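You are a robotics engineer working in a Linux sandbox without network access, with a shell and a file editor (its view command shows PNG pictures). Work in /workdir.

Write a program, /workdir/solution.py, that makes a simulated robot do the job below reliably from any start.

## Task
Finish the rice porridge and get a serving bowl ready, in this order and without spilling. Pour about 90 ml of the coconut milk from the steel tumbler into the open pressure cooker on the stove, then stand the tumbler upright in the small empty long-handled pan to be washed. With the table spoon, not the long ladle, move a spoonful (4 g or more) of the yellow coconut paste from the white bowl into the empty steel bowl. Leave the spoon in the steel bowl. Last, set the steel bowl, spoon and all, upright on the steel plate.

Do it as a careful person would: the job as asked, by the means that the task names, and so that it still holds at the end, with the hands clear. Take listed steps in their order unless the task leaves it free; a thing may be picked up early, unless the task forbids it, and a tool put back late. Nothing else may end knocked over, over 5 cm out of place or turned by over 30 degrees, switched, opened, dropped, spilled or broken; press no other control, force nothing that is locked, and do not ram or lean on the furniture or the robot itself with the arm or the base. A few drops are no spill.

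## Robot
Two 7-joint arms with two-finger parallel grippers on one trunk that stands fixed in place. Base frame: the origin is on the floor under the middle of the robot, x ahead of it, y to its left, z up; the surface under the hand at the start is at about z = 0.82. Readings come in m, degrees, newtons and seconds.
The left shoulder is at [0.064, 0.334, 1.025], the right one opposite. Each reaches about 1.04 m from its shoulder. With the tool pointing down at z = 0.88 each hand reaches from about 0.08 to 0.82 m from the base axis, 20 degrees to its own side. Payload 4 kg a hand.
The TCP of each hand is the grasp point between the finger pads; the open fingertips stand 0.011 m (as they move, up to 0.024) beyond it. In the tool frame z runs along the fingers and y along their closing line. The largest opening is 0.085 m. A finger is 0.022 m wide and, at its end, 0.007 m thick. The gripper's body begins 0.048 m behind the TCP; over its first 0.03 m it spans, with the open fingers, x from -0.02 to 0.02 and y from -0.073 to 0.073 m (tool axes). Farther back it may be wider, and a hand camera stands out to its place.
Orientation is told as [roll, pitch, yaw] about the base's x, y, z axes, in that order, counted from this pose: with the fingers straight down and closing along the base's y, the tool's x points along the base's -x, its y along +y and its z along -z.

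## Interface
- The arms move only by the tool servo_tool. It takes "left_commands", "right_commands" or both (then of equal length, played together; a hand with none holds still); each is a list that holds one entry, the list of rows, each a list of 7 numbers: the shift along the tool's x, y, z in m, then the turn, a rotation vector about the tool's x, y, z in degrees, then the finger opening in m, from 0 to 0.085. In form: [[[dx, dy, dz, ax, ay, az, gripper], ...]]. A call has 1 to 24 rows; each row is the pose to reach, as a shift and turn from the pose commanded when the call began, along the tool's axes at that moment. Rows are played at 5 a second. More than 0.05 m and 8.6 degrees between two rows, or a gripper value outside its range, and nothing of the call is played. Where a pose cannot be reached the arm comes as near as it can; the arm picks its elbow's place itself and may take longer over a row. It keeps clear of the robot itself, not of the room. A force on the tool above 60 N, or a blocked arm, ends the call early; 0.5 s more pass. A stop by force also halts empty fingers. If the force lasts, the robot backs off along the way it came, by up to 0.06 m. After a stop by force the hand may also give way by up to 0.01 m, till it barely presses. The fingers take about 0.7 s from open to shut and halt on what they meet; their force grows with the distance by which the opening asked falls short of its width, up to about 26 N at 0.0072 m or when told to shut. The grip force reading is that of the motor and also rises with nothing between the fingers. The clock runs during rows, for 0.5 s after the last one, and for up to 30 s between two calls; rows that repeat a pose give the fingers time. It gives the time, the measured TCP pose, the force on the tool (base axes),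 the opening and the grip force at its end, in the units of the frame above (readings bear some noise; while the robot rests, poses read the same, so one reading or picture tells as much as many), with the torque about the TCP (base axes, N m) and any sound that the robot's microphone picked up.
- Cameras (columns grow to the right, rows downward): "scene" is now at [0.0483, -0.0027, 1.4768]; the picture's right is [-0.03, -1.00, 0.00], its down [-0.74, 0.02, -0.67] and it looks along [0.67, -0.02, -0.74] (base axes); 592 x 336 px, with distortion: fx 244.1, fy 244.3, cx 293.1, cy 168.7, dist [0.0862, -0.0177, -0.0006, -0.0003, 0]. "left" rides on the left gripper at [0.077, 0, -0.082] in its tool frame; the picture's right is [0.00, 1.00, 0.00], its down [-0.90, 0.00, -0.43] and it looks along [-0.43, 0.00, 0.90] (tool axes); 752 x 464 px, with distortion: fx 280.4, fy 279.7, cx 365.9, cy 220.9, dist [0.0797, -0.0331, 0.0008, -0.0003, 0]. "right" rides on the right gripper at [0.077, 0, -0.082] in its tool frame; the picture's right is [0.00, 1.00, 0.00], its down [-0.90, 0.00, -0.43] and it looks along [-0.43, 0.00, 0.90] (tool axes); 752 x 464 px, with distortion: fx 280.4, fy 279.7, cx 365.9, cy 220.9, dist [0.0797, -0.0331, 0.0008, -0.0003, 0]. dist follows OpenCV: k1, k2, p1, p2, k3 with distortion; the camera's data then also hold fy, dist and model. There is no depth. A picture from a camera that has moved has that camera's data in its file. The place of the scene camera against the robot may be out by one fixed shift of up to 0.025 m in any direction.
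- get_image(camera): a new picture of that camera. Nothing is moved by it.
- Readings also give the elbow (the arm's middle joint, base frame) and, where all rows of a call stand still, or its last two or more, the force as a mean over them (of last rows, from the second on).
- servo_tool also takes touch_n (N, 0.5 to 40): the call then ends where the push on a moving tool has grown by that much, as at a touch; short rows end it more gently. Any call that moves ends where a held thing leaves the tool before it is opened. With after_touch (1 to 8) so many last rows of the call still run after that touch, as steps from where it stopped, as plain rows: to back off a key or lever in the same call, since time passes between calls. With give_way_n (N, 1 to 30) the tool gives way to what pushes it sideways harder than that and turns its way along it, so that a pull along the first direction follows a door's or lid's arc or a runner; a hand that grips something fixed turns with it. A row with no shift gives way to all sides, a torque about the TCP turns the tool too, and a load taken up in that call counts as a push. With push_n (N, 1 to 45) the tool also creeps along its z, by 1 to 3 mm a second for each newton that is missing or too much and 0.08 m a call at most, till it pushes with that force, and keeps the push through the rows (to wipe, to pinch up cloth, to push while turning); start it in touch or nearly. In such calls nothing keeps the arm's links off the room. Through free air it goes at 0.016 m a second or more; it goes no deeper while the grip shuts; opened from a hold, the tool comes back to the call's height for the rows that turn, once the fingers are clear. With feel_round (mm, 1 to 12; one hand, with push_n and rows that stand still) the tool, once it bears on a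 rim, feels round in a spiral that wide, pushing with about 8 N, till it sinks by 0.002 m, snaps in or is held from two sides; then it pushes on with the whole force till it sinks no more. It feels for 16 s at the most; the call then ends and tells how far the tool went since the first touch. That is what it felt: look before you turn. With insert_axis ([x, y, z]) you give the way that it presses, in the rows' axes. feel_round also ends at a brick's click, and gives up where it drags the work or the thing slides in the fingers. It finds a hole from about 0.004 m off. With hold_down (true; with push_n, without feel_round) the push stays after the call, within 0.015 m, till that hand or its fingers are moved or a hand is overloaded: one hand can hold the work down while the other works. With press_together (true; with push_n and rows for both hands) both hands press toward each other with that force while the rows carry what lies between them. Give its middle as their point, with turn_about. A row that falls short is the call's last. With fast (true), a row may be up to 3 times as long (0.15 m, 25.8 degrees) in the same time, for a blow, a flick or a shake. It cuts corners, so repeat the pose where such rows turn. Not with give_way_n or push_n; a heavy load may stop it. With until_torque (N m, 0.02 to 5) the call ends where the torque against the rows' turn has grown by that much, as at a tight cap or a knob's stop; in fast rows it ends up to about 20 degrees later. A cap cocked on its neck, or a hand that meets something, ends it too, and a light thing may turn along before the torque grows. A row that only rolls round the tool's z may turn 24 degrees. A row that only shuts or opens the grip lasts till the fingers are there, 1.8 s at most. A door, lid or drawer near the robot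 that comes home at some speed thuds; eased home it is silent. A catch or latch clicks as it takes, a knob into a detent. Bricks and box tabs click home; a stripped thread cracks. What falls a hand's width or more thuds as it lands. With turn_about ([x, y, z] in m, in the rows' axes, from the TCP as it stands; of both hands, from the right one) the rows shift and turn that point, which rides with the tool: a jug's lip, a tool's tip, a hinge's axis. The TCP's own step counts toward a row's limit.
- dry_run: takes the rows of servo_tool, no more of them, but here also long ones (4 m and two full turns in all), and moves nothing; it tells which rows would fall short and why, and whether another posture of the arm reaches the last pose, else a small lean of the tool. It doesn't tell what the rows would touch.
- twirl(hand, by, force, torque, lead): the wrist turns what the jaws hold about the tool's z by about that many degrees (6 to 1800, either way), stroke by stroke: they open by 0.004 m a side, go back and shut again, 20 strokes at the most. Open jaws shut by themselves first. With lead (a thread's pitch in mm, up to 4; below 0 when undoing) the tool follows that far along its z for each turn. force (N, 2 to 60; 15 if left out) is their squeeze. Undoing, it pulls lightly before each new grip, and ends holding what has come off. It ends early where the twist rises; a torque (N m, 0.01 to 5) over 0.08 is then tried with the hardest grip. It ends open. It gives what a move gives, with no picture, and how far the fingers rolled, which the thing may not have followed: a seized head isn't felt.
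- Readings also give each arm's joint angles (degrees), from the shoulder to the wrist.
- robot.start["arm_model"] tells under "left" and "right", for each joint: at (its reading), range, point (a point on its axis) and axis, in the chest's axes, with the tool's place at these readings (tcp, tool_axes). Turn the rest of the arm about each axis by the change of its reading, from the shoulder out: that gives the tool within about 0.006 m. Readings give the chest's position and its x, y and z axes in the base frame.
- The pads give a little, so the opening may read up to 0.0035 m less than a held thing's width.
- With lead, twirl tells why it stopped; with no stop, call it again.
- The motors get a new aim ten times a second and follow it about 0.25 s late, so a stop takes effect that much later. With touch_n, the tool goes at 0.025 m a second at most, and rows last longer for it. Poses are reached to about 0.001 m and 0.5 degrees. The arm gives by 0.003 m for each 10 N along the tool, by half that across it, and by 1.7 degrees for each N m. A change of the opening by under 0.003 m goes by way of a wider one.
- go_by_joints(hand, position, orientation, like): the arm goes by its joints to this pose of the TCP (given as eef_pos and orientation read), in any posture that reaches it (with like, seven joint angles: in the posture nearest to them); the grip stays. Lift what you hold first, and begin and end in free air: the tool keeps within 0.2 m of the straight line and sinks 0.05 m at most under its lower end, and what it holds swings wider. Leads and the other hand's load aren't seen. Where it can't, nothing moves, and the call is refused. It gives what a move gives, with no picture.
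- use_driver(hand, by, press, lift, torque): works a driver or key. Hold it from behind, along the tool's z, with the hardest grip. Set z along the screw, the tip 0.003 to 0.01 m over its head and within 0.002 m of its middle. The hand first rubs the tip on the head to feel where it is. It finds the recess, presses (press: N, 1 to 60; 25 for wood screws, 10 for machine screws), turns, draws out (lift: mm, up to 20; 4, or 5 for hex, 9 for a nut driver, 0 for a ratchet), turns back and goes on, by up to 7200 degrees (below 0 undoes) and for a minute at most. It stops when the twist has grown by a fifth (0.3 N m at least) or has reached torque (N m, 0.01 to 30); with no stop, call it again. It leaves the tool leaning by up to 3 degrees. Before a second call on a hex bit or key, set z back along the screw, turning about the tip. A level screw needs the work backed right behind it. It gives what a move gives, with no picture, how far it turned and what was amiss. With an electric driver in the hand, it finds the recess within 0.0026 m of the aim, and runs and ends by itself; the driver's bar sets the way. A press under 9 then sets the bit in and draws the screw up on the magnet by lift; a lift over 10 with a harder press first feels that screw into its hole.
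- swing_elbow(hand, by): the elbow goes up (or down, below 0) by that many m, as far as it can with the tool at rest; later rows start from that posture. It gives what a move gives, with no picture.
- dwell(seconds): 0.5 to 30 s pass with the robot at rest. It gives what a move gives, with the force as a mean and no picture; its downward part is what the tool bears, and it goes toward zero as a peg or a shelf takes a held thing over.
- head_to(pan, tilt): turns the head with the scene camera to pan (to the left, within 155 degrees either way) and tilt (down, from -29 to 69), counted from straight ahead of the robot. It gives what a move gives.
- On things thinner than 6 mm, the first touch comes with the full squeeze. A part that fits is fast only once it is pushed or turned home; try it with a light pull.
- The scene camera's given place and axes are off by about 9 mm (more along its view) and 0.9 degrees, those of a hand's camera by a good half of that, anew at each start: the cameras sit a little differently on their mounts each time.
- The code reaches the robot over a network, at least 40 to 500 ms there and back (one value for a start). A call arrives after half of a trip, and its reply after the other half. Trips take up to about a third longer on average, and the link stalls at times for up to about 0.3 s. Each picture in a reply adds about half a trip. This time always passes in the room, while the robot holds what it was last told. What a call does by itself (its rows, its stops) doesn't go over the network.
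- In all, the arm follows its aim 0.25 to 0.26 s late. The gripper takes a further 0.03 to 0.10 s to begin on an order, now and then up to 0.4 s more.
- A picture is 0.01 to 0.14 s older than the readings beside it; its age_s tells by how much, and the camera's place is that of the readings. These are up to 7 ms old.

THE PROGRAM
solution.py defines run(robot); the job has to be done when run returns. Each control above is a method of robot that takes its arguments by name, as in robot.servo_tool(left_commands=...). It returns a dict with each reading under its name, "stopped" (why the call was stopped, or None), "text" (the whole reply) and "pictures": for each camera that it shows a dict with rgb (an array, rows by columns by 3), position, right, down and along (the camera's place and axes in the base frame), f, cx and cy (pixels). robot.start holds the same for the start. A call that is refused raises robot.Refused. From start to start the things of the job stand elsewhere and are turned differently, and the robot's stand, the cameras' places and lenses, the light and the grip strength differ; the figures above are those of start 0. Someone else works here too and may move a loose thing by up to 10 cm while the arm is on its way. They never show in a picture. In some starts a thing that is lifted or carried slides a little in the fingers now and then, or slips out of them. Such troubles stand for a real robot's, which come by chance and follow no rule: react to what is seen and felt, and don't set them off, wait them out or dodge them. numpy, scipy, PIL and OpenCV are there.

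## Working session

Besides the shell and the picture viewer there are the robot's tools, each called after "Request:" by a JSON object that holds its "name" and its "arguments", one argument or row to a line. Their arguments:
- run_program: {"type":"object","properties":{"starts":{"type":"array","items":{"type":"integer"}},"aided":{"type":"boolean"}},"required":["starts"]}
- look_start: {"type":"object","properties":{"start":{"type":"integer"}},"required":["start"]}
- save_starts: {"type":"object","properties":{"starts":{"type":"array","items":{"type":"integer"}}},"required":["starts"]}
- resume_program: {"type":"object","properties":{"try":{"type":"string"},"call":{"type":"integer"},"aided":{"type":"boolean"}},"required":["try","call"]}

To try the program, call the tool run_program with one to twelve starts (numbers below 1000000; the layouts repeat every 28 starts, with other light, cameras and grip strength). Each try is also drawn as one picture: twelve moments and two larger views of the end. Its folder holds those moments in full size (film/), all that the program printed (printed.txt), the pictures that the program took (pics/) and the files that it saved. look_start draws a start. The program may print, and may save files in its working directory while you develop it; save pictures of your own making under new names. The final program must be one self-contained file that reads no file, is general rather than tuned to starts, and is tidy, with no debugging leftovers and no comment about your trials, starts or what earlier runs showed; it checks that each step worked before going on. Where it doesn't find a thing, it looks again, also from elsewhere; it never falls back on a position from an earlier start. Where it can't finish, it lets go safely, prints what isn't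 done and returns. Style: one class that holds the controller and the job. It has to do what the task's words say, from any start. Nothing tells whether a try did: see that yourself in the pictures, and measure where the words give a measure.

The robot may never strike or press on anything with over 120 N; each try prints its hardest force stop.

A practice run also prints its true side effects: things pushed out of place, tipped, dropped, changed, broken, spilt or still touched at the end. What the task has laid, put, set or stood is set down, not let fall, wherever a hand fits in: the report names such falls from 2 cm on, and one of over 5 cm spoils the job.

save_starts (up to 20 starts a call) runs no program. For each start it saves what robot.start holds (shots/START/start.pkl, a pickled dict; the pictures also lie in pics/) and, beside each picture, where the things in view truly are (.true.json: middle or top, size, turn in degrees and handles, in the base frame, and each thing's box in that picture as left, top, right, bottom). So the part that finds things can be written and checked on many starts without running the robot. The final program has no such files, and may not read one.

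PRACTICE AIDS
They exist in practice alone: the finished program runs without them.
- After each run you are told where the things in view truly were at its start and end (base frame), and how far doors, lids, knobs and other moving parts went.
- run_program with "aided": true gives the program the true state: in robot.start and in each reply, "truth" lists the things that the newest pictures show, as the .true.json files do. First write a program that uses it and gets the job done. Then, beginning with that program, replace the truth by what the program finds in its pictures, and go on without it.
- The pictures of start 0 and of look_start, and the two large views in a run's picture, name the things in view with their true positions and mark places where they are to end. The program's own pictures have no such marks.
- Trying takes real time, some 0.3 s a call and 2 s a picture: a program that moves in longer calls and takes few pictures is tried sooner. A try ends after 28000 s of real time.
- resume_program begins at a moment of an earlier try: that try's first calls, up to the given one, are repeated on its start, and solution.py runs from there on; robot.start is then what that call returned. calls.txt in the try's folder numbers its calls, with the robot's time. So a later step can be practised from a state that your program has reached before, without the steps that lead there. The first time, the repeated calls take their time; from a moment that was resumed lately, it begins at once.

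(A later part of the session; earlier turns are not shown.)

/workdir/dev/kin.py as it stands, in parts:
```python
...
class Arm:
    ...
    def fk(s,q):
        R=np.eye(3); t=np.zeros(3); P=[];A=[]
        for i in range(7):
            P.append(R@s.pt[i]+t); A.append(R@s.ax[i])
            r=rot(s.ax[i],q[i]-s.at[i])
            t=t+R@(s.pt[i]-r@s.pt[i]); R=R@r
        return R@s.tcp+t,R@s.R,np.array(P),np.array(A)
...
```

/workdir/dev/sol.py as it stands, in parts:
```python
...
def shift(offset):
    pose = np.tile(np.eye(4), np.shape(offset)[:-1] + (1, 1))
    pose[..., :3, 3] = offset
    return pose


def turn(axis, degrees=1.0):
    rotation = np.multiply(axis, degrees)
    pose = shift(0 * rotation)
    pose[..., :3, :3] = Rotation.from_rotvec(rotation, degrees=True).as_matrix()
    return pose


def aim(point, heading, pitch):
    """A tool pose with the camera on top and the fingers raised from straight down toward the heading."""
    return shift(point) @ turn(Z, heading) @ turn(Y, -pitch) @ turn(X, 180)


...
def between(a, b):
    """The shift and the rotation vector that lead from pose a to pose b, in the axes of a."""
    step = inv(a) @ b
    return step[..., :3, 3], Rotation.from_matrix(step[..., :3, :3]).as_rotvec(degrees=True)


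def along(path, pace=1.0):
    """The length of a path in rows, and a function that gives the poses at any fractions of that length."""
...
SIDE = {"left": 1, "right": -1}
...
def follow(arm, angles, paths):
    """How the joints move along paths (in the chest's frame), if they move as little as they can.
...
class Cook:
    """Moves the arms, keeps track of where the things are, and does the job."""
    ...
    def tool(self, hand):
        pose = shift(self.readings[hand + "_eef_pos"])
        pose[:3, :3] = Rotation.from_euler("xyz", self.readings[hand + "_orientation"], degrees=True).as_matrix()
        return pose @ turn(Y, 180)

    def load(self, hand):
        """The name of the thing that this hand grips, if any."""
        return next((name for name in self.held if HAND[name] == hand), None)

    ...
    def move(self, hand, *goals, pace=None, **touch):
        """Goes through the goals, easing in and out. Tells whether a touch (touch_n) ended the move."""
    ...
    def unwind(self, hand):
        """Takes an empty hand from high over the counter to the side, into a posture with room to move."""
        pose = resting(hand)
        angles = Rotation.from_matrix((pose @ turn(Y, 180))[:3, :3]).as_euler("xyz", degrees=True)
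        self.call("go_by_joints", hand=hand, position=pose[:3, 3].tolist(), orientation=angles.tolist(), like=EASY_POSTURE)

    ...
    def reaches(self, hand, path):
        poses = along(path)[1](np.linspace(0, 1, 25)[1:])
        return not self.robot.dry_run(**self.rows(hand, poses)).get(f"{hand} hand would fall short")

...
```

Request:
{"name": "run_program", "arguments": {
  "starts": [16,40,43,44,45,46,47,56],
  "aided": true
}}

```text
start 16: the program ran to its end; ended at 450 s after 184 calls; force stops 0; side effects: ladle was pushed out of place; picture: runs/020_start16/film.png
truly, at the start (base frame, m): tumbler of coconut milk middle [0.629, -0.083, 0.866], turned -116.0 degrees; pressure cooker middle [0.893, -0.042, 1.003], turned -90.0 degrees; milk pan middle [0.619, -0.522, 0.869], turned -125.0 degrees; spoon middle [0.387, 0.114, 0.829], turned 86.0 degrees; white bowl of coconut paste middle [0.59, 0.05, 0.85], turned -90.0 degrees; steel bowl middle [0.52, 0.442, 0.845], turned 166.0 degrees; steel plate top [0.403, -0.158, 0.821], turned 89.0 degrees; steel plate middle [0.403, -0.158, 0.83], turned 89.0 degrees
truly, at the end (base frame, m): tumbler of coconut milk middle [0.632, -0.085, 0.866], turned -115.0 degrees; pressure cooker middle [0.893, -0.042, 1.003], turned -90.0 degrees; milk pan middle [0.619, -0.522, 0.869], turned -125.0 degrees; spoon middle [0.387, 0.114, 0.829], turned 86.0 degrees; white bowl of coconut paste middle [0.59, 0.05, 0.85], turned -90.0 degrees; steel bowl middle [0.52, 0.442, 0.845], turned 166.0 degrees; steel plate top [0.403, -0.158, 0.821], turned 89.0 degrees; ladle middle [0.354, -0.711, 0.821], turned -138.0 degrees; top left drawer unit drawer middle [0.564, 0.687, 0.708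], slid to 0.0 (shut 0.0, open 0.475); onion middle [0.53, -0.98, 0.859], turned -90.0 degrees; right burner knob middle [0.766, -0.391, 0.873], turned to 0.0 degrees (shut 0.0, open 180.0)
truly, parts that move: top left drawer unit drawer slides from 0 (shut) to 475 (open) mm: 0 at the start, 0 to 0 on the way, 0 at the end; right burner knob turns from 0 (shut) to 180 (open) degrees: 0 at the start, 0 to 0 on the way, 0 at the end; lighter button slides from 0 (shut) to 14 (open) mm: -0 at the start, -0 to -0 on the way, -0 at the end; left burner knob turns from 0 (shut) to 180 (open) degrees: 0 at the start, 0 to 0 on the way, 0 at the end
Trouble: the tumbler has slid too far in the fingers.
Trouble: the right hand did not get there: out of reach.
Poured 94 ml of coconut milk.
Trouble: the right hand did not get there: stopped in row 7 (right hand): the arm was blocked (upper arm on something outside); the commanded pose is now the measured one.
Trouble: the right hand did not get there: stopped in row 13 (right hand): the arm was blocked (upper arm on something outside); the commanded pose is now the measured one.
Trouble: the right hand did not get there: stopped in row 14 (right hand): the arm was blocked (upper arm on something outside); the commanded pose is now the measured one.
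Trouble: the right hand did not get there: stopped in row 24 (right hand): the arm was blocked (upper arm on something outside); the commanded pose is now the measured one.
Trouble: the right hand did not get there: stopped in row 21 (right hand): the arm was blocked (upper arm on something outside); the commanded pose is now the measured one.
Trouble: the right hand did not get there: stopped in row 6 (right hand): the arm was blocked (upper arm on something outside); the commanded pose is now the measured one.
Trouble: the right hand did not get there: stopped in row 21 (right hand): the arm was blocked (upper arm on something outside); the commanded pose is now the measured one.
Trouble: the right hand did not get there: stopped in row 8 (right hand): the arm was blocked (upper arm on something outside); the commanded pose is now the measured one.
Not done: stand the tumbler in the pan; move a spoonful of paste into the steel bowl; leave the spoon in the steel bowl; set the steel bowl on the plate.

start 40: the program ran to its end; ended at 298 s after 150 calls; force stops 0; side effects: none; picture: runs/020_start40/film.png
truly, at the start (base frame, m): tumbler of coconut milk middle [0.564, 0.015, 0.866], turned -176.0 degrees; pressure cooker middle [0.893, 0.058, 1.003], turned -90.0 degrees; milk pan middle [0.57, -0.497, 0.869], turned -98.0 degrees; spoon middle [0.397, 0.313, 0.829], turned -150.0 degrees; white bowl of coconut paste middle [0.441, 0.049, 0.85], turned -3.0 degrees; steel bowl middle [0.524, 0.515, 0.845], turned -40.0 degrees; steel plate top [0.425, -0.158, 0.821], turned 102.0 degrees; steel plate middle [0.425, -0.158, 0.83], turned 102.0 degrees; ladle middle [0.418, -0.627, 0.825], turned -89.0 degrees
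truly, at the end (base frame, m): tumbler of coconut milk middle [0.577, -0.417, 0.871], turned 7.0 degrees; pressure cooker middle [0.893, 0.058, 1.003], turned -90.0 degrees; milk pan middle [0.57, -0.497, 0.869], turned -98.0 degrees; spoon middle [0.468, -0.133, 0.868], turned -146.0 degrees; white bowl of coconut paste middle [0.441, 0.049, 0.85], turned -3.0 degrees; steel bowl middle [0.427, -0.16, 0.849], turned -145.0 degrees; steel plate top [0.425, -0.158, 0.821], turned 102.0 degrees; ladle middle [0.418, -0.627, 0.825], turned -89.0 degrees; onion middle [0.53, -0.88, 0.859], turned -90.0 degrees; garlic bulb middle [0.56, -0.95, 0.846], turned -50.0 degrees; ginger root middle [0.46, -0.94, 0.834], turned -10.0 degrees; top left drawer unit drawer middle [0.564, 0.787, 0.708], slid to 0.0 (shut 0.0, open 0.475)
truly, parts that move: top left drawer unit drawer slides from 0 (shut) to 475 (open) mm: 0 at the start, 0 to 0 on the way, 0 at the end; left burner knob turns from 0 (shut) to 180 (open) degrees: 0 at the start, 0 to 0 on the way, 0 at the end; right burner knob turns from 0 (shut) to 180 (open) degrees: 0 at the start, 0 to 0 on the way, 0 at the end; lighter button slides from 0 (shut) to 14 (open) mm: -0 at the start, -0 to -0 on the way, -0 at the end; left pot cupboard door turns from 0 (shut) to 108 (open) degrees: 0 at the start, 0 to 0 on the way, 0 at the end; second left drawer unit drawer slides from 0 (shut) to 475 (open) mm: 0 at the start, 0 to 0 on the way, 0 at the end; right pot cupboard door turns from 0 (shut) to 108 (open) degrees: 0 at the start, 0 to 0 on the way, 0 at the end
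Poured 85 ml of coconut milk.
Moved about 9 g of coconut paste.
The job is done.

start 43: the program ran to its end; ended at 312 s after 147 calls; force stops 0; side effects: none; picture: runs/020_start43/film.png
truly, at the start (base frame, m): tumbler of coconut milk middle [0.666, -0.126, 0.866], turned -88.0 degrees; pressure cooker middle [0.843, 0.008, 1.003], turned -90.0 degrees; milk pan middle [0.565, -0.45, 0.869], turned -108.0 degrees; spoon middle [0.353, 0.068, 0.829], turned -32.0 degrees; white bowl of coconut paste middle [0.547, 0.19, 0.85], turned -7.0 degrees; steel bowl middle [0.444, 0.382, 0.845], turned 41.0 degrees; steel plate top [0.4, -0.14, 0.821], turned -90.0 degrees; steel plate middle [0.4, -0.14, 0.83], turned -90.0 degrees; ladle middle [0.368, -0.677, 0.825], turned -89.0 degrees; right burner knob middle [0.716, -0.341, 0.873], turned to 0.0 degrees (shut 0.0, open 180.0)
truly, at the end (base frame, m): tumbler of coconut milk middle [0.593, -0.38, 0.871], turned -156.0 degrees; pressure cooker middle [0.843, 0.008, 1.003], turned -90.0 degrees; milk pan middle [0.565, -0.45, 0.869], turned -108.0 degrees; spoon middle [0.441, -0.105, 0.87], turned -140.0 degrees; white bowl of coconut paste middle [0.547, 0.19, 0.85], turned -7.0 degrees; steel bowl middle [0.4, -0.14, 0.849], turned 2.0 degrees; steel plate top [0.4, -0.14, 0.821], turned -90.0 degrees; ladle middle [0.368, -0.677, 0.825], turned -89.0 degrees; onion middle [0.48, -0.93, 0.859], turned -90.0 degrees; top left drawer unit drawer middle [0.514, 0.737, 0.708], slid to 0.0 (shut 0.0, open 0.475); right burner knob middle [0.716, -0.341, 0.873], turned to 0.0 degrees (shut 0.0, open 180.0); garlic bulb middle [0.51, -1.0, 0.846], turned -50.0 degrees
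truly, parts that move: right burner knob turns from 0 (shut) to 180 (open) degrees: 0 at the start, 0 to 0 on the way, 0 at the end; top left drawer unit drawer slides from 0 (shut) to 475 (open) mm: 0 at the start, 0 to 0 on the way, 0 at the end; left burner knob turns from 0 (shut) to 180 (open) degrees: 0 at the start, 0 to 0 on the way, 0 at the end; lighter button slides from 0 (shut) to 14 (open) mm: -0 at the start, -0 to -0 on the way, -0 at the end; right pot cupboard door turns from 0 (shut) to 108 (open) degrees: 0 at the start, 0 to 0 on the way, 0 at the end; left pot cupboard door turns from 0 (shut) to 108 (open) degrees: 0 at the start, 0 to 0 on the way, 0 at the end; second left drawer unit drawer slides from 0 (shut) to 475 (open) mm: 0 at the start, 0 to 0 on the way, 0 at the end
Poured 90 ml of coconut milk.
Moved about 8 g of coconut paste.
The job is done.

start 44: the program ran to its end; ended at 303 s after 151 calls; force stops 0; side effects: none; picture: runs/020_start44/film.png
truly, at the start (base frame, m): tumbler of coconut milk middle [0.629, -0.083, 0.866], turned -116.0 degrees; pressure cooker middle [0.893, -0.042, 1.003], turned -90.0 degrees; milk pan middle [0.619, -0.522, 0.869], turned -125.0 degrees; spoon middle [0.387, 0.114, 0.829], turned 86.0 degrees; white bowl of coconut paste middle [0.59, 0.05, 0.85], turned -90.0 degrees; steel bowl middle [0.52, 0.442, 0.845], turned 166.0 degrees; steel plate top [0.403, -0.158, 0.821], turned 89.0 degrees; steel plate middle [0.403, -0.158, 0.83], turned 89.0 degrees
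truly, at the end (base frame, m): tumbler of coconut milk middle [0.665, -0.462, 0.871], turned 78.0 degrees; pressure cooker middle [0.893, -0.042, 1.003], turned -90.0 degrees; milk pan middle [0.619, -0.522, 0.869], turned -125.0 degrees; spoon middle [0.353, -0.14, 0.869], turned -17.0 degrees; white bowl of coconut paste middle [0.59, 0.05, 0.85], turned -90.0 degrees; steel bowl middle [0.404, -0.158, 0.849], turned 71.0 degrees; steel plate top [0.403, -0.158, 0.821], turned 89.0 degrees; ladle middle [0.418, -0.727, 0.825], turned -89.0 degrees; top left drawer unit drawer middle [0.564, 0.687, 0.708], slid to 0.0 (shut 0.0, open 0.475); onion middle [0.53, -0.98, 0.859], turned -90.0 degrees; right burner knob middle [0.766, -0.391, 0.873], turned to 0.0 degrees (shut 0.0, open 180.0)
truly, parts that move: top left drawer unit drawer slides from 0 (shut) to 475 (open) mm: 0 at the start, 0 to 0 on the way, 0 at the end; right burner knob turns from 0 (shut) to 180 (open) degrees: 0 at the start, 0 to 0 on the way, 0 at the end; lighter button slides from 0 (shut) to 14 (open) mm: -0 at the start, -0 to -0 on the way, -0 at the end; left burner knob turns from 0 (shut) to 180 (open) degrees: 0 at the start, 0 to 0 on the way, 0 at the end; left pot cupboard door turns from 0 (shut) to 108 (open) degrees: 0 at the start, 0 to 0 on the way, 0 at the end; right pot cupboard door turns from 0 (shut) to 108 (open) degrees: 0 at the start, 0 to 0 on the way, 0 at the end; second left drawer unit drawer slides from 0 (shut) to 475 (open) mm: 0 at the start, 0 to 0 on the way, 0 at the end
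Poured 94 ml of coconut milk.
Moved about 13 g of coconut paste.
The job is done.

start 45: the program ran to its end; ended at 341 s after 156 calls; force stops 0; side effects: none; picture: runs/020_start45/film.png
truly, at the start (base frame, m): tumbler of coconut milk middle [0.696, -0.041, 0.866], turned 66.0 degrees; pressure cooker middle [0.893, 0.008, 1.003], turned -90.0 degrees; milk pan middle [0.665, -0.329, 0.869], turned -96.0 degrees; spoon middle [0.411, 0.373, 0.829], turned -105.0 degrees; white bowl of coconut paste middle [0.575, 0.114, 0.85], turned -175.0 degrees; steel bowl middle [0.586, 0.303, 0.845], turned -177.0 degrees; steel plate top [0.403, -0.096, 0.821], turned -87.0 degrees; steel plate middle [0.403, -0.096, 0.83], turned -87.0 degrees; ladle middle [0.418, -0.677, 0.825], turned -89.0 degrees
truly, at the end (base frame, m): tumbler of coconut milk middle [0.68, -0.255, 0.871], turned 12.0 degrees; pressure cooker middle [0.893, 0.008, 1.003], turned -90.0 degrees; milk pan middle [0.665, -0.329, 0.869], turned -96.0 degrees; spoon middle [0.454, -0.068, 0.871], turned -149.0 degrees; white bowl of coconut paste middle [0.575, 0.114, 0.85], turned -175.0 degrees; steel bowl middle [0.402, -0.098, 0.849], turned 125.0 degrees; steel plate top [0.403, -0.096, 0.821], turned -87.0 degrees; ladle middle [0.418, -0.677, 0.825], turned -89.0 degrees; onion middle [0.53, -0.93, 0.859], turned -90.0 degrees; top left drawer unit drawer middle [0.564, 0.737, 0.708], slid to 0.0 (shut 0.0, open 0.475); garlic bulb middle [0.56, -1.0, 0.846], turned -50.0 degrees
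truly, parts that move: top left drawer unit drawer slides from 0 (shut) to 475 (open) mm: 0 at the start, 0 to 0 on the way, 0 at the end; left burner knob turns from 0 (shut) to 180 (open) degrees: 0 at the start, 0 to 0 on the way, 0 at the end; right burner knob turns from 0 (shut) to 180 (open) degrees: 0 at the start, 0 to 0 on the way, 0 at the end; lighter button slides from 0 (shut) to 14 (open) mm: -0 at the start, -0 to -0 on the way, -0 at the end; left pot cupboard door turns from 0 (shut) to 108 (open) degrees: 0 at the start, 0 to 0 on the way, 0 at the end; second left drawer unit drawer slides from 0 (shut) to 475 (open) mm: 0 at the start, 0 to 0 on the way, 0 at the end; right pot cupboard door turns from 0 (shut) to 108 (open) degrees: 0 at the start, 0 to 0 on the way, 0 at the end
Poured 93 ml of coconut milk.
Moved about 8 g of coconut paste.
The job is done.

start 46: the program ran to its end; ended at 297 s after 148 calls; force stops 0; side effects: none; picture: runs/020_start46/film.png
truly, at the start (base frame, m): tumbler of coconut milk middle [0.464, 0.041, 0.866], turned -8.0 degrees; pressure cooker middle [0.843, 0.008, 1.003], turned -90.0 degrees; milk pan middle [0.587, -0.355, 0.869], turned -90.0 degrees; spoon middle [0.369, 0.032, 0.829], turned -96.0 degrees; white bowl of coconut paste middle [0.512, 0.216, 0.85], turned 163.0 degrees; steel bowl middle [0.347, 0.406, 0.845], turned -119.0 degrees; steel plate top [0.374, -0.23, 0.821], turned -96.0 degrees; right burner knob middle [0.716, -0.341, 0.873], turned to 0.0 degrees (shut 0.0, open 180.0); steel plate middle [0.374, -0.23, 0.83], turned -96.0 degrees; lighter button middle [0.767, -0.182, 0.916], slid to -0.0 (shut 0.0, open 0.014); gas lighter middle [0.855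, -0.189, 0.915], turned -94.0 degrees; ladle middle [0.368, -0.677, 0.825], turned -89.0 degrees
truly, at the end (base frame, m): tumbler of coconut milk middle [0.593, -0.28, 0.871], turned -156.0 degrees; pressure cooker middle [0.843, 0.008, 1.003], turned -90.0 degrees; milk pan middle [0.587, -0.355, 0.869], turned -90.0 degrees; spoon middle [0.324, -0.22, 0.869], turned -15.0 degrees; white bowl of coconut paste middle [0.512, 0.216, 0.85], turned 163.0 degrees; steel bowl middle [0.374, -0.233, 0.849], turned -56.0 degrees; steel plate top [0.374, -0.23, 0.821], turned -96.0 degrees; ladle middle [0.368, -0.677, 0.825], turned -89.0 degrees; onion middle [0.48, -0.93, 0.859], turned -90.0 degrees; top left drawer unit drawer middle [0.514, 0.737, 0.708], slid to 0.0 (shut 0.0, open 0.475); right burner knob middle [0.716, -0.341, 0.873], turned to 0.0 degrees (shut 0.0, open 180.0); garlic bulb middle [0.51, -1.0, 0.846], turned -50.0 degrees
truly, parts that move: right burner knob turns from 0 (shut) to 180 (open) degrees: 0 at the start, 0 to 0 on the way, 0 at the end; lighter button slides from 0 (shut) to 14 (open) mm: -0 at the start, -0 to -0 on the way, -0 at the end; top left drawer unit drawer slides from 0 (shut) to 475 (open) mm: 0 at the start, 0 to 0 on the way, 0 at the end; left burner knob turns from 0 (shut) to 180 (open) degrees: 0 at the start, 0 to 0 on the way, 0 at the end; right pot cupboard door turns from 0 (shut) to 108 (open) degrees: 0 at the start, 0 to 0 on the way, 0 at the end; left pot cupboard door turns from 0 (shut) to 108 (open) degrees: 0 at the start, 0 to 0 on the way, 0 at the end; second left drawer unit drawer slides from 0 (shut) to 475 (open) mm: 0 at the start, 0 to 0 on the way, 0 at the end; left store cupboard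 door turns from 0 (shut) to 108 (open) degrees: 0 at the start, 0 to 0 on the way, 0 at the end
Poured 90 ml of coconut milk.
Moved about 15 g of coconut paste.
The job is done.

start 47: the program ran to its end; ended at 317 s after 150 calls; force stops 0; side effects: none; picture: runs/020_start47/film.png
truly, at the start (base frame, m): tumbler of coconut milk middle [0.6, -0.079, 0.866], turned 73.0 degrees; pressure cooker middle [0.843, 0.008, 1.003], turned -90.0 degrees; milk pan middle [0.587, -0.355, 0.869], turned -90.0 degrees; spoon middle [0.352, 0.09, 0.829], turned 126.0 degrees; white bowl of coconut paste middle [0.523, 0.076, 0.85], turned 112.0 degrees; steel bowl middle [0.433, 0.433, 0.845], turned -164.0 degrees; steel plate top [0.4, -0.14, 0.821], turned -90.0 degrees; steel plate middle [0.4, -0.14, 0.83], turned -90.0 degrees; ladle middle [0.368, -0.677, 0.825], turned -89.0 degrees; right burner knob middle [0.716, -0.341, 0.873], turned to 0.0 degrees (shut 0.0, open 180.0)
truly, at the end (base frame, m): tumbler of coconut milk middle [0.59, -0.275, 0.871], turned -75.0 degrees; pressure cooker middle [0.843, 0.008, 1.003], turned -90.0 degrees; milk pan middle [0.587, -0.355, 0.869], turned -90.0 degrees; spoon middle [0.39, -0.081, 0.871], turned -81.0 degrees; white bowl of coconut paste middle [0.523, 0.076, 0.85], turned 112.0 degrees; steel bowl middle [0.399, -0.14, 0.849], turned 25.0 degrees; steel plate top [0.4, -0.14, 0.821], turned -90.0 degrees; ladle middle [0.368, -0.677, 0.825], turned -89.0 degrees; onion middle [0.48, -0.93, 0.859], turned -90.0 degrees; top left drawer unit drawer middle [0.514, 0.737, 0.708], slid to 0.0 (shut 0.0, open 0.475); right burner knob middle [0.716, -0.341, 0.873], turned to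 0.0 degrees (shut 0.0, open 180.0); garlic bulb middle [0.51, -1.0, 0.846], turned -50.0 degrees
truly, parts that move: right burner knob turns from 0 (shut) to 180 (open) degrees: 0 at the start, 0 to 0 on the way, 0 at the end; top left drawer unit drawer slides from 0 (shut) to 475 (open) mm: 0 at the start, 0 to 0 on the way, 0 at the end; left burner knob turns from 0 (shut) to 180 (open) degrees: 0 at the start, 0 to 0 on the way, 0 at the end; lighter button slides from 0 (shut) to 14 (open) mm: -0 at the start, -0 to -0 on the way, -0 at the end; right pot cupboard door turns from 0 (shut) to 108 (open) degrees: 0 at the start, 0 to 0 on the way, 0 at the end; left pot cupboard door turns from 0 (shut) to 108 (open) degrees: 0 at the start, 0 to 0 on the way, 0 at the end; second left drawer unit drawer slides from 0 (shut) to 475 (open) mm: 0 at the start, 0 to 0 on the way, 0 at the end
Poured 86 ml of coconut milk.
Moved about 12 g of coconut paste.
The job is done.

start 56: the program ran to its end; ended at 319 s after 148 calls; force stops 0; side effects: none; picture: runs/020_start56/film.png
truly, at the start (base frame, m): tumbler of coconut milk middle [0.566, -0.1, 0.866], turned -60.0 degrees; pressure cooker middle [0.793, 0.058, 1.003], turned -90.0 degrees; milk pan middle [0.504, -0.397, 0.869], turned -68.0 degrees; spoon middle [0.293, 0.108, 0.829], turned 42.0 degrees; white bowl of coconut paste middle [0.475, 0.13, 0.85], turned -83.0 degrees; steel bowl middle [0.391, 0.43, 0.845], turned -174.0 degrees; steel plate top [0.35, -0.09, 0.821], turned -90.0 degrees; ladle middle [0.318, -0.627, 0.825], turned -89.0 degrees; right burner knob middle [0.666, -0.291, 0.873], turned to 0.0 degrees (shut 0.0, open 180.0); steel plate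 middle [0.35, -0.09, 0.83], turned -90.0 degrees
truly, at the end (base frame, m): tumbler of coconut milk middle [0.478, -0.324, 0.871], turned 166.0 degrees; pressure cooker middle [0.793, 0.058, 1.003], turned -90.0 degrees; milk pan middle [0.504, -0.397, 0.869], turned -68.0 degrees; spoon middle [0.328, -0.035, 0.871], turned -69.0 degrees; white bowl of coconut paste middle [0.475, 0.13, 0.85], turned -83.0 degrees; steel bowl middle [0.35, -0.092, 0.849], turned 27.0 degrees; steel plate top [0.35, -0.09, 0.821], turned -90.0 degrees; ladle middle [0.318, -0.627, 0.825], turned -89.0 degrees; onion middle [0.43, -0.88, 0.859], turned -90.0 degrees; pestle middle [0.855, -0.781, 0.914], turned -64.0 degrees; garlic bulb middle [0.46, -0.95, 0.846], turned -50.0 degrees; top left drawer unit drawer middle [0.464, 0.787, 0.708], slid to 0.0 (shut 0.0, open 0.475); ginger root middle [0.36, -0.94, 0.834], turned -10.0 degrees; cooker lid middle [0.818, 0.482, 0.845], turned -152.0 degrees; gas cock middle [0.908, -0.61, 0.889], turned to 90.0 degrees (shut 0.0, open 90.0)
truly, parts that move: right burner knob turns from 0 (shut) to 180 (open) degrees: 0 at the start, 0 to 0 on the way, 0 at the end; top left drawer unit drawer slides from 0 (shut) to 475 (open) mm: 0 at the start, 0 to 0 on the way, 0 at the end; gas cock turns from 0 (shut) to 90 (open) degrees: 90 at the start, 90 to 90 on the way, 90 at the end; left burner knob turns from 0 (shut) to 180 (open) degrees: 0 at the start, 0 to 0 on the way, 0 at the end; lighter button slides from 0 (shut) to 14 (open) mm: -0 at the start, -0 to -0 on the way, -0 at the end; right pot cupboard door turns from 0 (shut) to 108 (open) degrees: 0 at the start, 0 to 0 on the way, 0 at the end; left pot cupboard door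 turns from 0 (shut) to 108 (open) degrees: 0 at the start, 0 to 0 on the way, 0 at the end
Poured 87 ml of coconut milk.
Moved about 14 g of coconut paste.
The job is done.
```

```bash
cd /workdir; grep -v ' pic ' runs/020_start16/log.txt | sed -n 10,75p | sed -E 's/row ([0-9]+, )+//' | cut -c1-235
```

```text
64 == pour_milk call 28
78 go way near 0.0
82 at tumbler heading 80 pitch 53 near 0.0 [-39.9, 50.4, -49.0, 86.1, -22.1, 52.0, 98.5]
   spot tumbler 1 0.015 True 0.64 [ 0.629 -0.083] 0 err [-0.09 -0.44] yaw -116
   spot tumbler 1 0.015 True 0.68 [ 0.629 -0.084] 0 err [ 0.16 -0.63] yaw -116
96 go way near 0.0
98 at None heading 80 pitch 63 near 0.0 [-32.2, 61.6, -56.1, 88.3, -26.0, 37.1, 101.9]
101 stop stopped in row 12 (right hand): the force on the tool changed by as mu [[0.6293, -0.0842, 0.9046], [-0.3, -0.1, 0.7], 0.0663]
105 TROUBLE the tumbler has slid too far in the fingers call 46 [(0.0854, [-36.6, 29.0, -4.8, 55.4, 3.1, 85.8, -2.4]), (0.0803, [-41.6, 61.3, -56.5, 89.6, -23.5, 43.6, 104.0])]
105 == back_off call 46
106 == pour_milk call 47
107 go way near 0.0
109 at tumbler heading 80 pitch 53 near 0.0 [-41.0, 51.1, -52.0, 86.6, -19.2, 51.1, 95.6]
   spot tumbler 1 0.015 True 0.66 [ 0.627 -0.082] 0 err [0.171 0.286] yaw -115
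   spot tumbler 1 0.015 True 0.73 [ 0.627 -0.082] 0 err [-0.059 -0.064] yaw -115
   grip tumbler [-0.122  0.575  0.375] [ 0.    -0.112 -0.   ] w 0.0654 milk 151.2 err [-0.173 -0.112 -1.537] tilt 0/0
   grip tumbler [-0.88   0.     0.004] [-0.     0.554 -0.   ] w 0.0654 milk 151.2 err [-0.508 -0.113 -1.436] tilt 0/0
126 go way near 0.0
131 at None heading 26 pitch 53 near 0.7 [-17.9, 53.7, -80.0, 57.8, -110.6, -50.0, 161.3]
   grip tumbler [ 0.094 -0.1    0.   ] [ 0.    -0.059 -0.   ] w 0.0654 milk 148.8 err [-0.369 -0.088 -1.214] tilt 0/0
   spot cooker 1 0.015 True 0.59 [ 0.95  -0.045] 156 err [-1.04  6.08] yaw -90
135 TROUBLE the right hand did not get there: out of reach call 67 [(0.0854, [-36.5, 29.0, -4.8, 55.4, 3.1, 85.8, -2.4]), (0.0654, [1.6, 57.1, -71.3, 40.9, -90.0, -62.3, 175.3])]
135 == back_off call 67
135 == let_go call 67
135 go way near 0.5
140 at None heading 0 pitch 53 near 0.0 [-1.6, 54.6, -65.0, 112.7, -62.5, -74.1, 60.3]
143 stop stopped in row 12 (right hand): the force on the tool changed by as mu [[0.6242, -0.0811, 0.8823], [-0.3, -0.5, 0.2], 0.0654]
146 go way near 0.0
149 at None heading -30 pitch 20 near 0.0 [-60.7, 40.2, -105.6, 89.2, -121.9, -93.7, 111.8]
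161 == pour_milk call 75
162 go way near 0.0
167 at tumbler heading 80 pitch 53 near 0.0 [-40.1, 49.8, -49.3, 87.2, -22.0, 51.5, 98.4]
   spot tumbler 1 0.015 True 0.67 [ 0.628 -0.081] 0 err [ 0.104 -0.446] yaw -115
   spot tumbler 1 0.015 True 0.69 [ 0.627 -0.082] 0 err [-0.686 -0.816] yaw -115
   grip tumbler [-0.379 -0.7    1.406] [-0.     1.498  0.   ] w 0.0633 milk 152.3 err [ 0.32   0.252 -1.435] tilt 3/2
   grip tumbler [-1.209 -0.075  0.013] [-0.    0.95 -0.  ] w 0.0633 milk 153.1 err [ 0.309 -0.199 -1.416] tilt 3/3
181 go way near 0.0
187 at None heading 46 pitch 56 near 0.7 [-7.1, 45.6, -25.9, 45.2, -20.0, 48.9, 49.3]
   grip tumbler [-1.311  0.35   1.459] [ 0.     2.463 -0.   ] w 0.0630 milk 155.0 err [-0.183  0.265 -2.534] tilt 4/3
   spot cooker 1 0.015 True 0.60 [ 0.954 -0.045] 156 err [2.55 6.09] yaw -90
   grip tumbler [-1.464  0.575  4.789] [-0.     3.443 -0.   ] w 0.0618 milk 58.7 err [-0.683  0.686 -3.665] tilt 4/3
209 == stand_tumbler call 101
209 go way near 0.0
222 at pan heading -86 pitch 62 near 0.1 [53.9, 47.0, 49.8, 94.5, 30.0, 65.3, -113.6]
223 go way near 0.0
240 at None heading 80 pitch 68 near 0.0 [140.5, -108.5, 67.0, 93.0, 70.2, 55.9, 39.0]
241 stop stopped in row 7 (right hand): the arm was blocked (upper arm on somet [[0.6291, -0.091, 0.896], [-0.3, 0.1, -1.5], 0.0607]
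241 TROUBLE the right hand did not get there: stopped in row 7 (right hand): the arm was blocked (upper arm on something outside); the commanded pose is now the measured one call 112 [(0.0854, [-36.5, 29.0, -4.7, 55.4, 3.0, 85.8, -2.4]
241 == back_off call 112
243 == stand_tumbler call 113
243 go way near 0.0
259 at pan heading -86 pitch 68 near 0.1 [55.3, 52.1, 49.7, 95.8, 32.8, 65.3, -119.3]
260 go way near 0.0
277 at None heading 80 pitch 66 near 0.0 [140.1, -107.9, 67.9, 93.6, 70.9, 56.1, 37.9]
280 stop stopped in row 13 (right hand): the arm was blocked (upper arm on some [[0.6281, -0.0939, 0.8668], [-0.1, -0.3, -1.2], 0.0596]
280 TROUBLE the right hand did not get there: stopped in row 13 (right hand): the arm was blocked (upper arm on something outside); the commanded pose is now the measured one call 124 [(0.0854, [-36.5, 29.0, -4.7, 55.4, 3.0, 85.8, -2.3
280 == back_off call 124
282 == let_go call 125
282 go way near 0.0
283 at None heading 80 pitch 66 near 0.0 [140.0, -107.4, 69.0, 93.3, 69.7, 55.0, 38.9]
286 stop stopped in row 14 (right hand): the arm was blocked (upper arm on some [[0.6311, -0.099, 0.8637], [0.3, 0.9, -0.4], 0.0596]
286 TROUBLE the right hand did not get there: stopped in row 14 (right hand): the arm was blocked (upper arm on something outside); the commanded pose is now the measured one call 128 [(0.0854, [-36.5, 29.0, -4.7, 55.4, 3.0, 85.8, -2.3
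286 == stand_tumbler call 128
286 go way near 0.0
303 at pan heading -86 pitch 66 near 0.1 [53.8, 50.1, 47.1, 95.2, 33.4, 66.0, -119.6]
304 go way near 0.0
```

View /workdir/runs/020_start16/film.png

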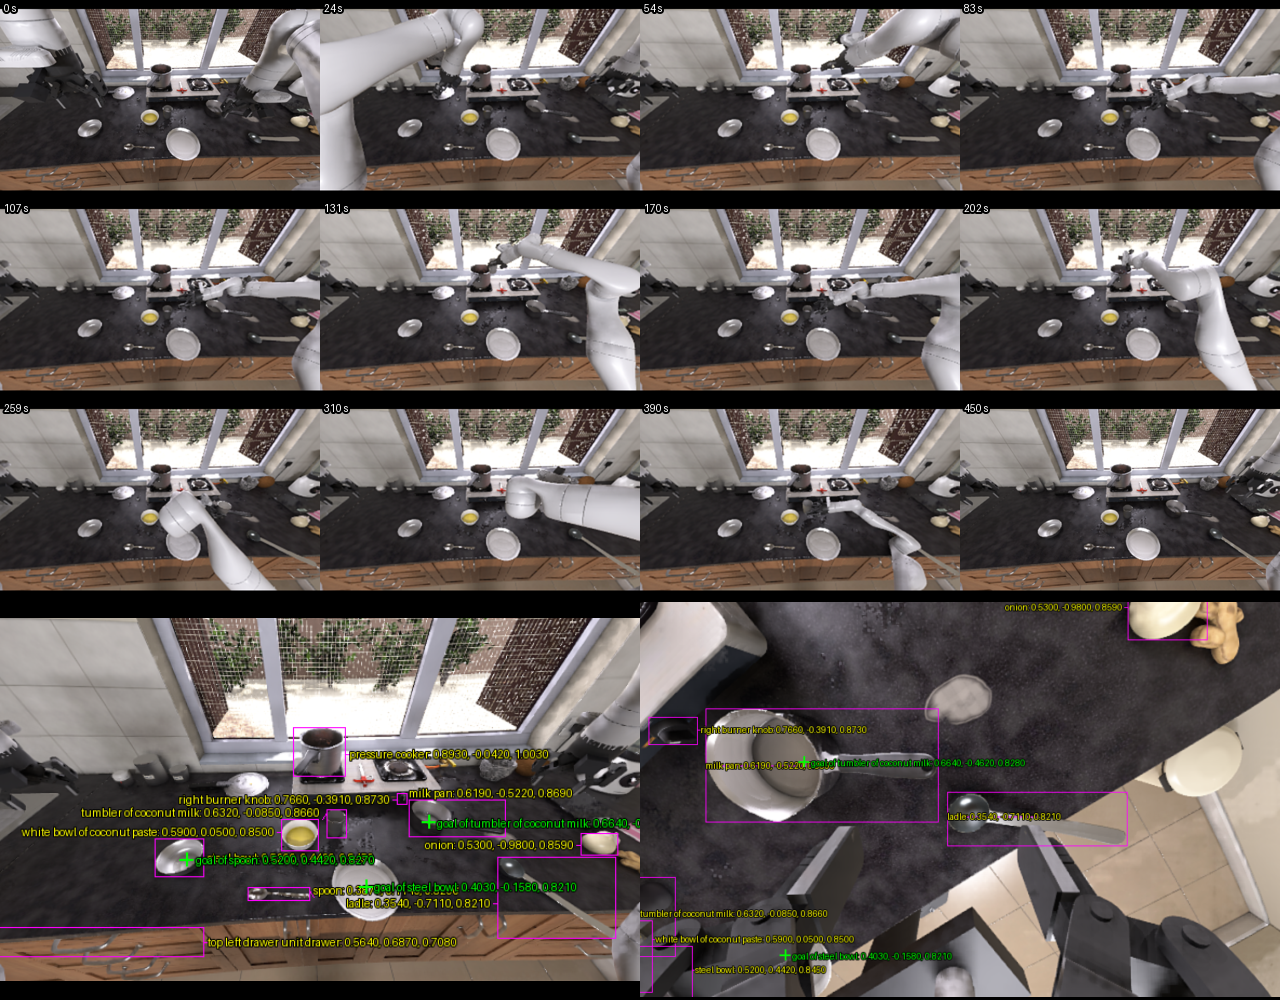

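```bash
cd /workdir; cat dev/kin.py; cat > dev/joints.py <<'P'

# ---- experiment: free-air moves, with the joint angles before and after each call
def run(robot):
    c=Cook(robot); D=[]; rng=np.random.default_rng(int(abs(robot.start['left_joint angles'][0])*10))
    real=c.call
    def call(control,**a):
        h=next((h for h in SIDE if h+'_commands' in a),None)
        if h: q=list(c.readings[h+'_joint angles']); T=c.tool(h)
        r=real(control,**a)
        if h: D.append(dict(hand=h,q0=q,T=T,rows=a[h+'_commands'][0],q1=list(c.readings[h+'_joint angles']),T1=c.tool(h),stopped=r['stopped']))
        return r
    c.call=call
    for h in SIDE: c.unwind(h)
    for h in ('right','left'):
        s=SIDE[h]; hd=35*s
        for n in range(45):
            hd=np.clip(hd+rng.uniform(-70,70),-100,100)
            goal=aim([rng.uniform(0.42,0.72),s*rng.uniform(0.0,0.45),rng.uniform(1.02,1.14)],hd,53 if h=='right' else rng.uniform(10,40))
            try:
                if c.reaches(h,[c.tool(h),goal]): c.move(h,goal,pace=0.55)
            except RuntimeError as e: print(e)
            q=c.readings[h+'_joint angles']
            if c.readings[h+'_elbow'][2]<1.1 or abs(q[1])>90: c.unwind(h); hd=35*s
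        c.unwind(h)
    import pickle; pickle.dump((robot.start['arm_model'],robot.start['chest position'],D),open('joints.pkl','wb'))
P
cat dev/sol.py dev/joints.py > solution.py
```

```text
import numpy as np, pickle
from scipy.spatial.transform import Rotation as Rot
R0=np.diag([-1.,1.,-1.])
def rot(axis,deg):
    a=np.asarray(axis,float); a=a/np.linalg.norm(a); t=np.radians(deg)
    K=np.array([[0,-a[2],a[1]],[a[2],0,-a[0]],[-a[1],a[0],0]])
    return np.eye(3)+np.sin(t)*K+(1-np.cos(t))*K@K
X,Y,Z=np.eye(3)
class Arm:
    def __init__(s,m,chest):
        s.at=np.array(m['at']); s.rng=np.array(m['range']); s.pt=np.array(m['point'])+chest
        s.ax=np.array(m['axis']); s.ax/=np.linalg.norm(s.ax,axis=1)[:,None]
        s.tcp=np.array(m['tcp'])+chest; s.R=np.array(m['tool_axes']).T
    def fk(s,q):
        R=np.eye(3); t=np.zeros(3); P=[];A=[]
        for i in range(7):
            P.append(R@s.pt[i]+t); A.append(R@s.ax[i])
            r=rot(s.ax[i],q[i]-s.at[i])
            t=t+R@(s.pt[i]-r@s.pt[i]); R=R@r
        return R@s.tcp+t,R@s.R,np.array(P),np.array(A)
    def ik(s,p,R,q,n=60,margin=3):
        q=np.array(q,float)
        for _ in range(n):
            tp,tR,P,A=s.fk(q)
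            e=np.r_[p-tp,0.3*Rot.from_matrix(R@tR.T).as_rotvec()]
            if np.linalg.norm(e)<3e-4: return q,0
            J=np.vstack([np.cross(A,tp-P).T,0.3*A.T])
            free=np.ones(7)
            for k in range(3):
                Jf=J*free
                dq=np.degrees(Jf.T@np.linalg.solve(Jf@Jf.T+1e-4*np.eye(6),e))
                m=np.abs(dq).max()
                if m>15: dq*=15/m
                hit=((q+dq<s.rng[:,0]+margin)|(q+dq>s.rng[:,1]-margin))&(free>0)
                if not hit.any(): break
                free[hit]=0
            q=np.clip(q+dq,s.rng[:,0]+margin,s.rng[:,1]-margin)
        return q,np.linalg.norm(e)
def arms(i=0):
    d=pickle.load(open(f'/workdir/shots/{i}/start.pkl','rb'))
    return {h:Arm(d['arm_model'][h],np.array(d['chest position'])) for h in('left','right')},d
```

Request:
{"name": "run_program", "arguments": {
  "starts": [1,5],
  "aided": true
}}

```text
start 1: the program ran to its end; ended at 285 s after 174 calls; force stops 0; side effects: none; picture: runs/021_start1/film.png
truly, at the start (base frame, m): tumbler of coconut milk middle [0.702, -0.104, 0.866], turned -86.0 degrees; pressure cooker middle [0.893, 0.008, 1.003], turned -90.0 degrees; milk pan middle [0.608, -0.36, 0.869], turned -172.0 degrees; spoon middle [0.384, 0.145, 0.829], turned -47.0 degrees; white bowl of coconut paste middle [0.578, 0.122, 0.85], turned 79.0 degrees; steel bowl middle [0.391, 0.352, 0.845], turned 86.0 degrees; steel plate top [0.461, -0.09, 0.821], turned 82.0 degrees; right burner knob middle [0.766, -0.341, 0.873], turned to 0.0 degrees (shut 0.0, open 180.0); steel plate middle [0.461, -0.09, 0.83], turned 82.0 degrees; lighter button middle [0.817, -0.182, 0.916], slid to -0.0 (shut 0.0, open 0.014);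 ladle middle [0.418, -0.677, 0.825], turned -89.0 degrees
truly, at the end (base frame, m): tumbler of coconut milk middle [0.702, -0.104, 0.866], turned -86.0 degrees; pressure cooker middle [0.908, 0.002, 1.003], turned -69.0 degrees; milk pan middle [0.608, -0.36, 0.869], turned -172.0 degrees; spoon middle [0.384, 0.145, 0.829], turned -47.0 degrees; white bowl of coconut paste middle [0.578, 0.122, 0.85], turned 79.0 degrees; steel bowl middle [0.391, 0.352, 0.845], turned 86.0 degrees; steel plate top [0.461, -0.09, 0.821], turned 82.0 degrees; ladle middle [0.418, -0.677, 0.825], turned -89.0 degrees; onion middle [0.53, -0.93, 0.859], turned -90.0 degrees; top left drawer unit drawer middle [0.564, 0.737, 0.708], slid to 0.0 (shut 0.0, open 0.475); garlic bulb middle [0.56, -1.0, 0.846], turned -50.0 degrees
truly, parts that move: right burner knob turns from 0 (shut) to 180 (open) degrees: 0 at the start, 0 to 0 on the way, 0 at the end; lighter button slides from 0 (shut) to 14 (open) mm: -0 at the start, -0 to -0 on the way, -0 at the end; top left drawer unit drawer slides from 0 (shut) to 475 (open) mm: 0 at the start, 0 to 0 on the way, 0 at the end; left burner knob turns from 0 (shut) to 180 (open) degrees: 0 at the start, 0 to 0 on the way, 0 at the end

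start 5: the program ran to its end; ended at 352 s after 179 calls; force stops 0; side effects: none; picture: runs/021_start5/film.png
truly, at the start (base frame, m): tumbler of coconut milk middle [0.703, -0.044, 0.866], turned 103.0 degrees; pressure cooker middle [0.893, 0.008, 1.003], turned -90.0 degrees; milk pan middle [0.625, -0.553, 0.869], turned -73.0 degrees; spoon middle [0.398, 0.228, 0.829], turned 110.0 degrees; white bowl of coconut paste middle [0.591, 0.112, 0.85], turned 3.0 degrees; steel bowl middle [0.555, 0.305, 0.845], turned -175.0 degrees; steel plate top [0.517, -0.1, 0.821], turned 75.0 degrees; steel plate middle [0.517, -0.1, 0.83], turned 75.0 degrees; ladle middle [0.418, -0.677, 0.825], turned -89.0 degrees
truly, at the end (base frame, m): tumbler of coconut milk middle [0.703, -0.044, 0.866], turned 103.0 degrees; pressure cooker middle [0.899, -0.015, 1.003], turned -71.0 degrees; milk pan middle [0.625, -0.553, 0.869], turned -73.0 degrees; spoon middle [0.398, 0.228, 0.829], turned 110.0 degrees; white bowl of coconut paste middle [0.591, 0.112, 0.85], turned 3.0 degrees; steel bowl middle [0.555, 0.305, 0.845], turned -175.0 degrees; steel plate top [0.517, -0.1, 0.821], turned 75.0 degrees; ladle middle [0.418, -0.677, 0.825], turned -89.0 degrees; onion middle [0.53, -0.93, 0.859], turned -90.0 degrees; top left drawer unit drawer middle [0.564, 0.737, 0.708], slid to 0.0 (shut 0.0, open 0.475); garlic bulb middle [0.56, -1.0, 0.846], turned -50.0 degrees
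truly, parts that move: top left drawer unit drawer slides from 0 (shut) to 475 (open) mm: 0 at the start, 0 to 0 on the way, 0 at the end; left burner knob turns from 0 (shut) to 180 (open) degrees: 0 at the start, 0 to 0 on the way, 0 at the end; lighter button slides from 0 (shut) to 14 (open) mm: -0 at the start, -0 to -0 on the way, -0 at the end; right burner knob turns from 0 (shut) to 180 (open) degrees: 0 at the start, 0 to 0 on the way, 0 at the end
```

```bash
cd /workdir/dev; cat > t24.py <<'P'
import pickle,glob
from sol import *
import kin
np.set_printoptions(precision=1,suppress=True,linewidth=200)
DATA=[]
for f in sorted(glob.glob('/workdir/runs/021*/joints.pkl')):
    model,chest,D=pickle.load(open(f,'rb'))
    for d in D:
        if d['stopped']: continue
        rows=np.array(d['rows']); path=[d['T']]+[d['T']@shift(r[:3])@turn(r[3:6]) for r in rows]
        if norm(between(path[-1],d['T1'])[0])>0.005: continue
        DATA.append((model[d['hand']],np.array(chest),d['hand'],np.array(d['q0']),np.array(d['q1']),np.array(path)))
def null(A,q):
    tp,_,P,Ax=A.fk(q); n=np.linalg.svd(np.vstack([np.cross(Ax,tp-P).T,Ax.T]))[2][-1]; return n
if __name__=='__main__':
    E=[]
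    for arm,chest,h,q0,q1,path in DATA:
        poses=inv(shift(chest))@along(path)[1](np.r_[np.linspace(0,1,50),1,1])
        q=follow(arm,q0,poses[None])[0][0]
        E.append((abs(q[-1]-q1).max(),h,abs(q[:,5]).min(),q0,q1,q[-1]))
    e=np.array([x[0] for x in E]); print(len(e),np.percentile(e,[25,50,75,90,97]))
    for x in sorted(E,key=lambda x:-x[0])[:16]: print('%.0f'%x[0],x[1],'%.0f'%x[2],x[3],x[4],x[5])
P
python3 t24.py
```

```text
163 [ 0.5  0.8  1.2  2.8 25.8]
110 right 0 [ 34.9  12.5  36.2 121.4 -82.2  49.4 116. ] [125.7  35.3 114.5 128.5 -77.7  27.2  55.1] [  53.6   -1.4    4.7  126.7 -103.1  -25.5   84.3]
89 right 0 [ 64.8 -43.5  45.4 129.1  57.   37.5 -35.2] [136.6 -42.9 104.1 110.7 107.8  44.6 -88.5] [192.9 -22.  193.3 108.9  44.1  -4.8 -47.7]
81 right 0 [  0.8  10.9 -19.2 113.4  77.2  26.  -91.4] [-60.9  54.3 -99.8 116.4  62.5  29.4 -10.5] [-23.1  12.4 -19.  117.5 109.1 -40.4 -70.5]
50 right 111 [  29.2   36.6   -8.8   73.2   40.2  111.2 -137.7] [  58.1   45.1   41.1   54.    19.1  117.5 -114.3] [  37.8   42.    -8.8   53.2   41.   126.9 -134.1]
49 right 96 [  28.2   39.7  -11.3   60.4   58.4   95.5 -106.2] [ 41.8  53.7  44.8  33.6  18.3 117.7 -98.2] [  29.4   51.2   -4.5   32.7   51.8  125.3 -111.7]
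22 right 0 [  42.7  -20.9   17.2  141.6 -105.3  -22.9   97.7] [ 34.9  12.5  36.2 121.4 -82.2  49.4 116. ] [ 51.8  16.4  58.2 121.7 -84.6  57.1 116.9]
17 right 65 [   6.6   23.7  -39.4  109.3   80.1   64.8 -118.2] [  29.2   36.6   -8.8   73.2   40.2  111.2 -137.7] [  20.4   38.7  -25.9   73.1   46.2  116.4 -144.1]
12 right 50 [ 45.2  32.7  83.9 108.3 -90.8  49.8  82.8] [ -8.6  31.4  47.3  97.9 -60.9 102.7 140.9] [ -2.8  35.9  58.9  97.3 -64.3 109.8 143.9]
9 right 0 [-32.4  34.3 -66.2 101.9  33.4  13.9   0.5] [ 33.8  -0.6  32.  130.9 -75.  -11.3  66.6] [ 42.5  -0.2  41.5 130.6 -74.5 -10.4  66.7]
7 right 1 [ 75.1  13.3  56.9 119.  -51.7   1.8  38.9] [-28.6  17.1 -17.8 105.5 -63.3  25.5  86.8] [-34.4  17.8 -25.1 105.3 -59.6  23.7  84.3]
6 left 93 [  0.8  59.8 -39.9  25.3  -2.1  93.   78.3] [ -0.1  58.6 -36.6   6.2   1.  115.8  81.2] [ -1.7  56.7 -37.4  11.7   1.2 112.4  80.9]
5 right 45 [  24.8   32.8  -48.3   80.1   69.2  106.6 -120.1] [ -5.8  37.8 -58.3  86.1  84.   41.2 -69.8] [ -7.3  40.5 -63.6  85.7  87.2  45.2 -70.1]
5 right 8 [ 30.4  27.8  -0.9  90.9  48.1  13.3 -54.1] [ -71.3   59.6 -106.4  102.6   29.4   50.3   34.6] [ -69.6   62.4 -109.5  101.8   34.6   53.2   29.7]
4 right 109 [  37.9   46.7  -16.4   65.7   48.6  108.7 -136.4] [  30.4   45.1   -8.7   61.3   46.2  110.  -129.6] [  28.3   45.4  -13.1   62.1   48.2  110.7 -131.6]
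4 right 0 [-83.7  31.4 -80.8 120.5  71.8   8.6 -38.7] [  24.8   32.8  -48.3   80.1   69.2  106.6 -120.1] [  26.6   31.3  -44.3   81.    67.5  104.3 -119.6]
3 right 18 [ -19.3   12.4  -16.5  124.8  119.3   18.1 -128.4] [  37.9   46.7  -16.4   65.7   48.6  108.7 -136.4] [  36.6   47.2  -19.5   64.9   50.4  110.4 -137. ]
```

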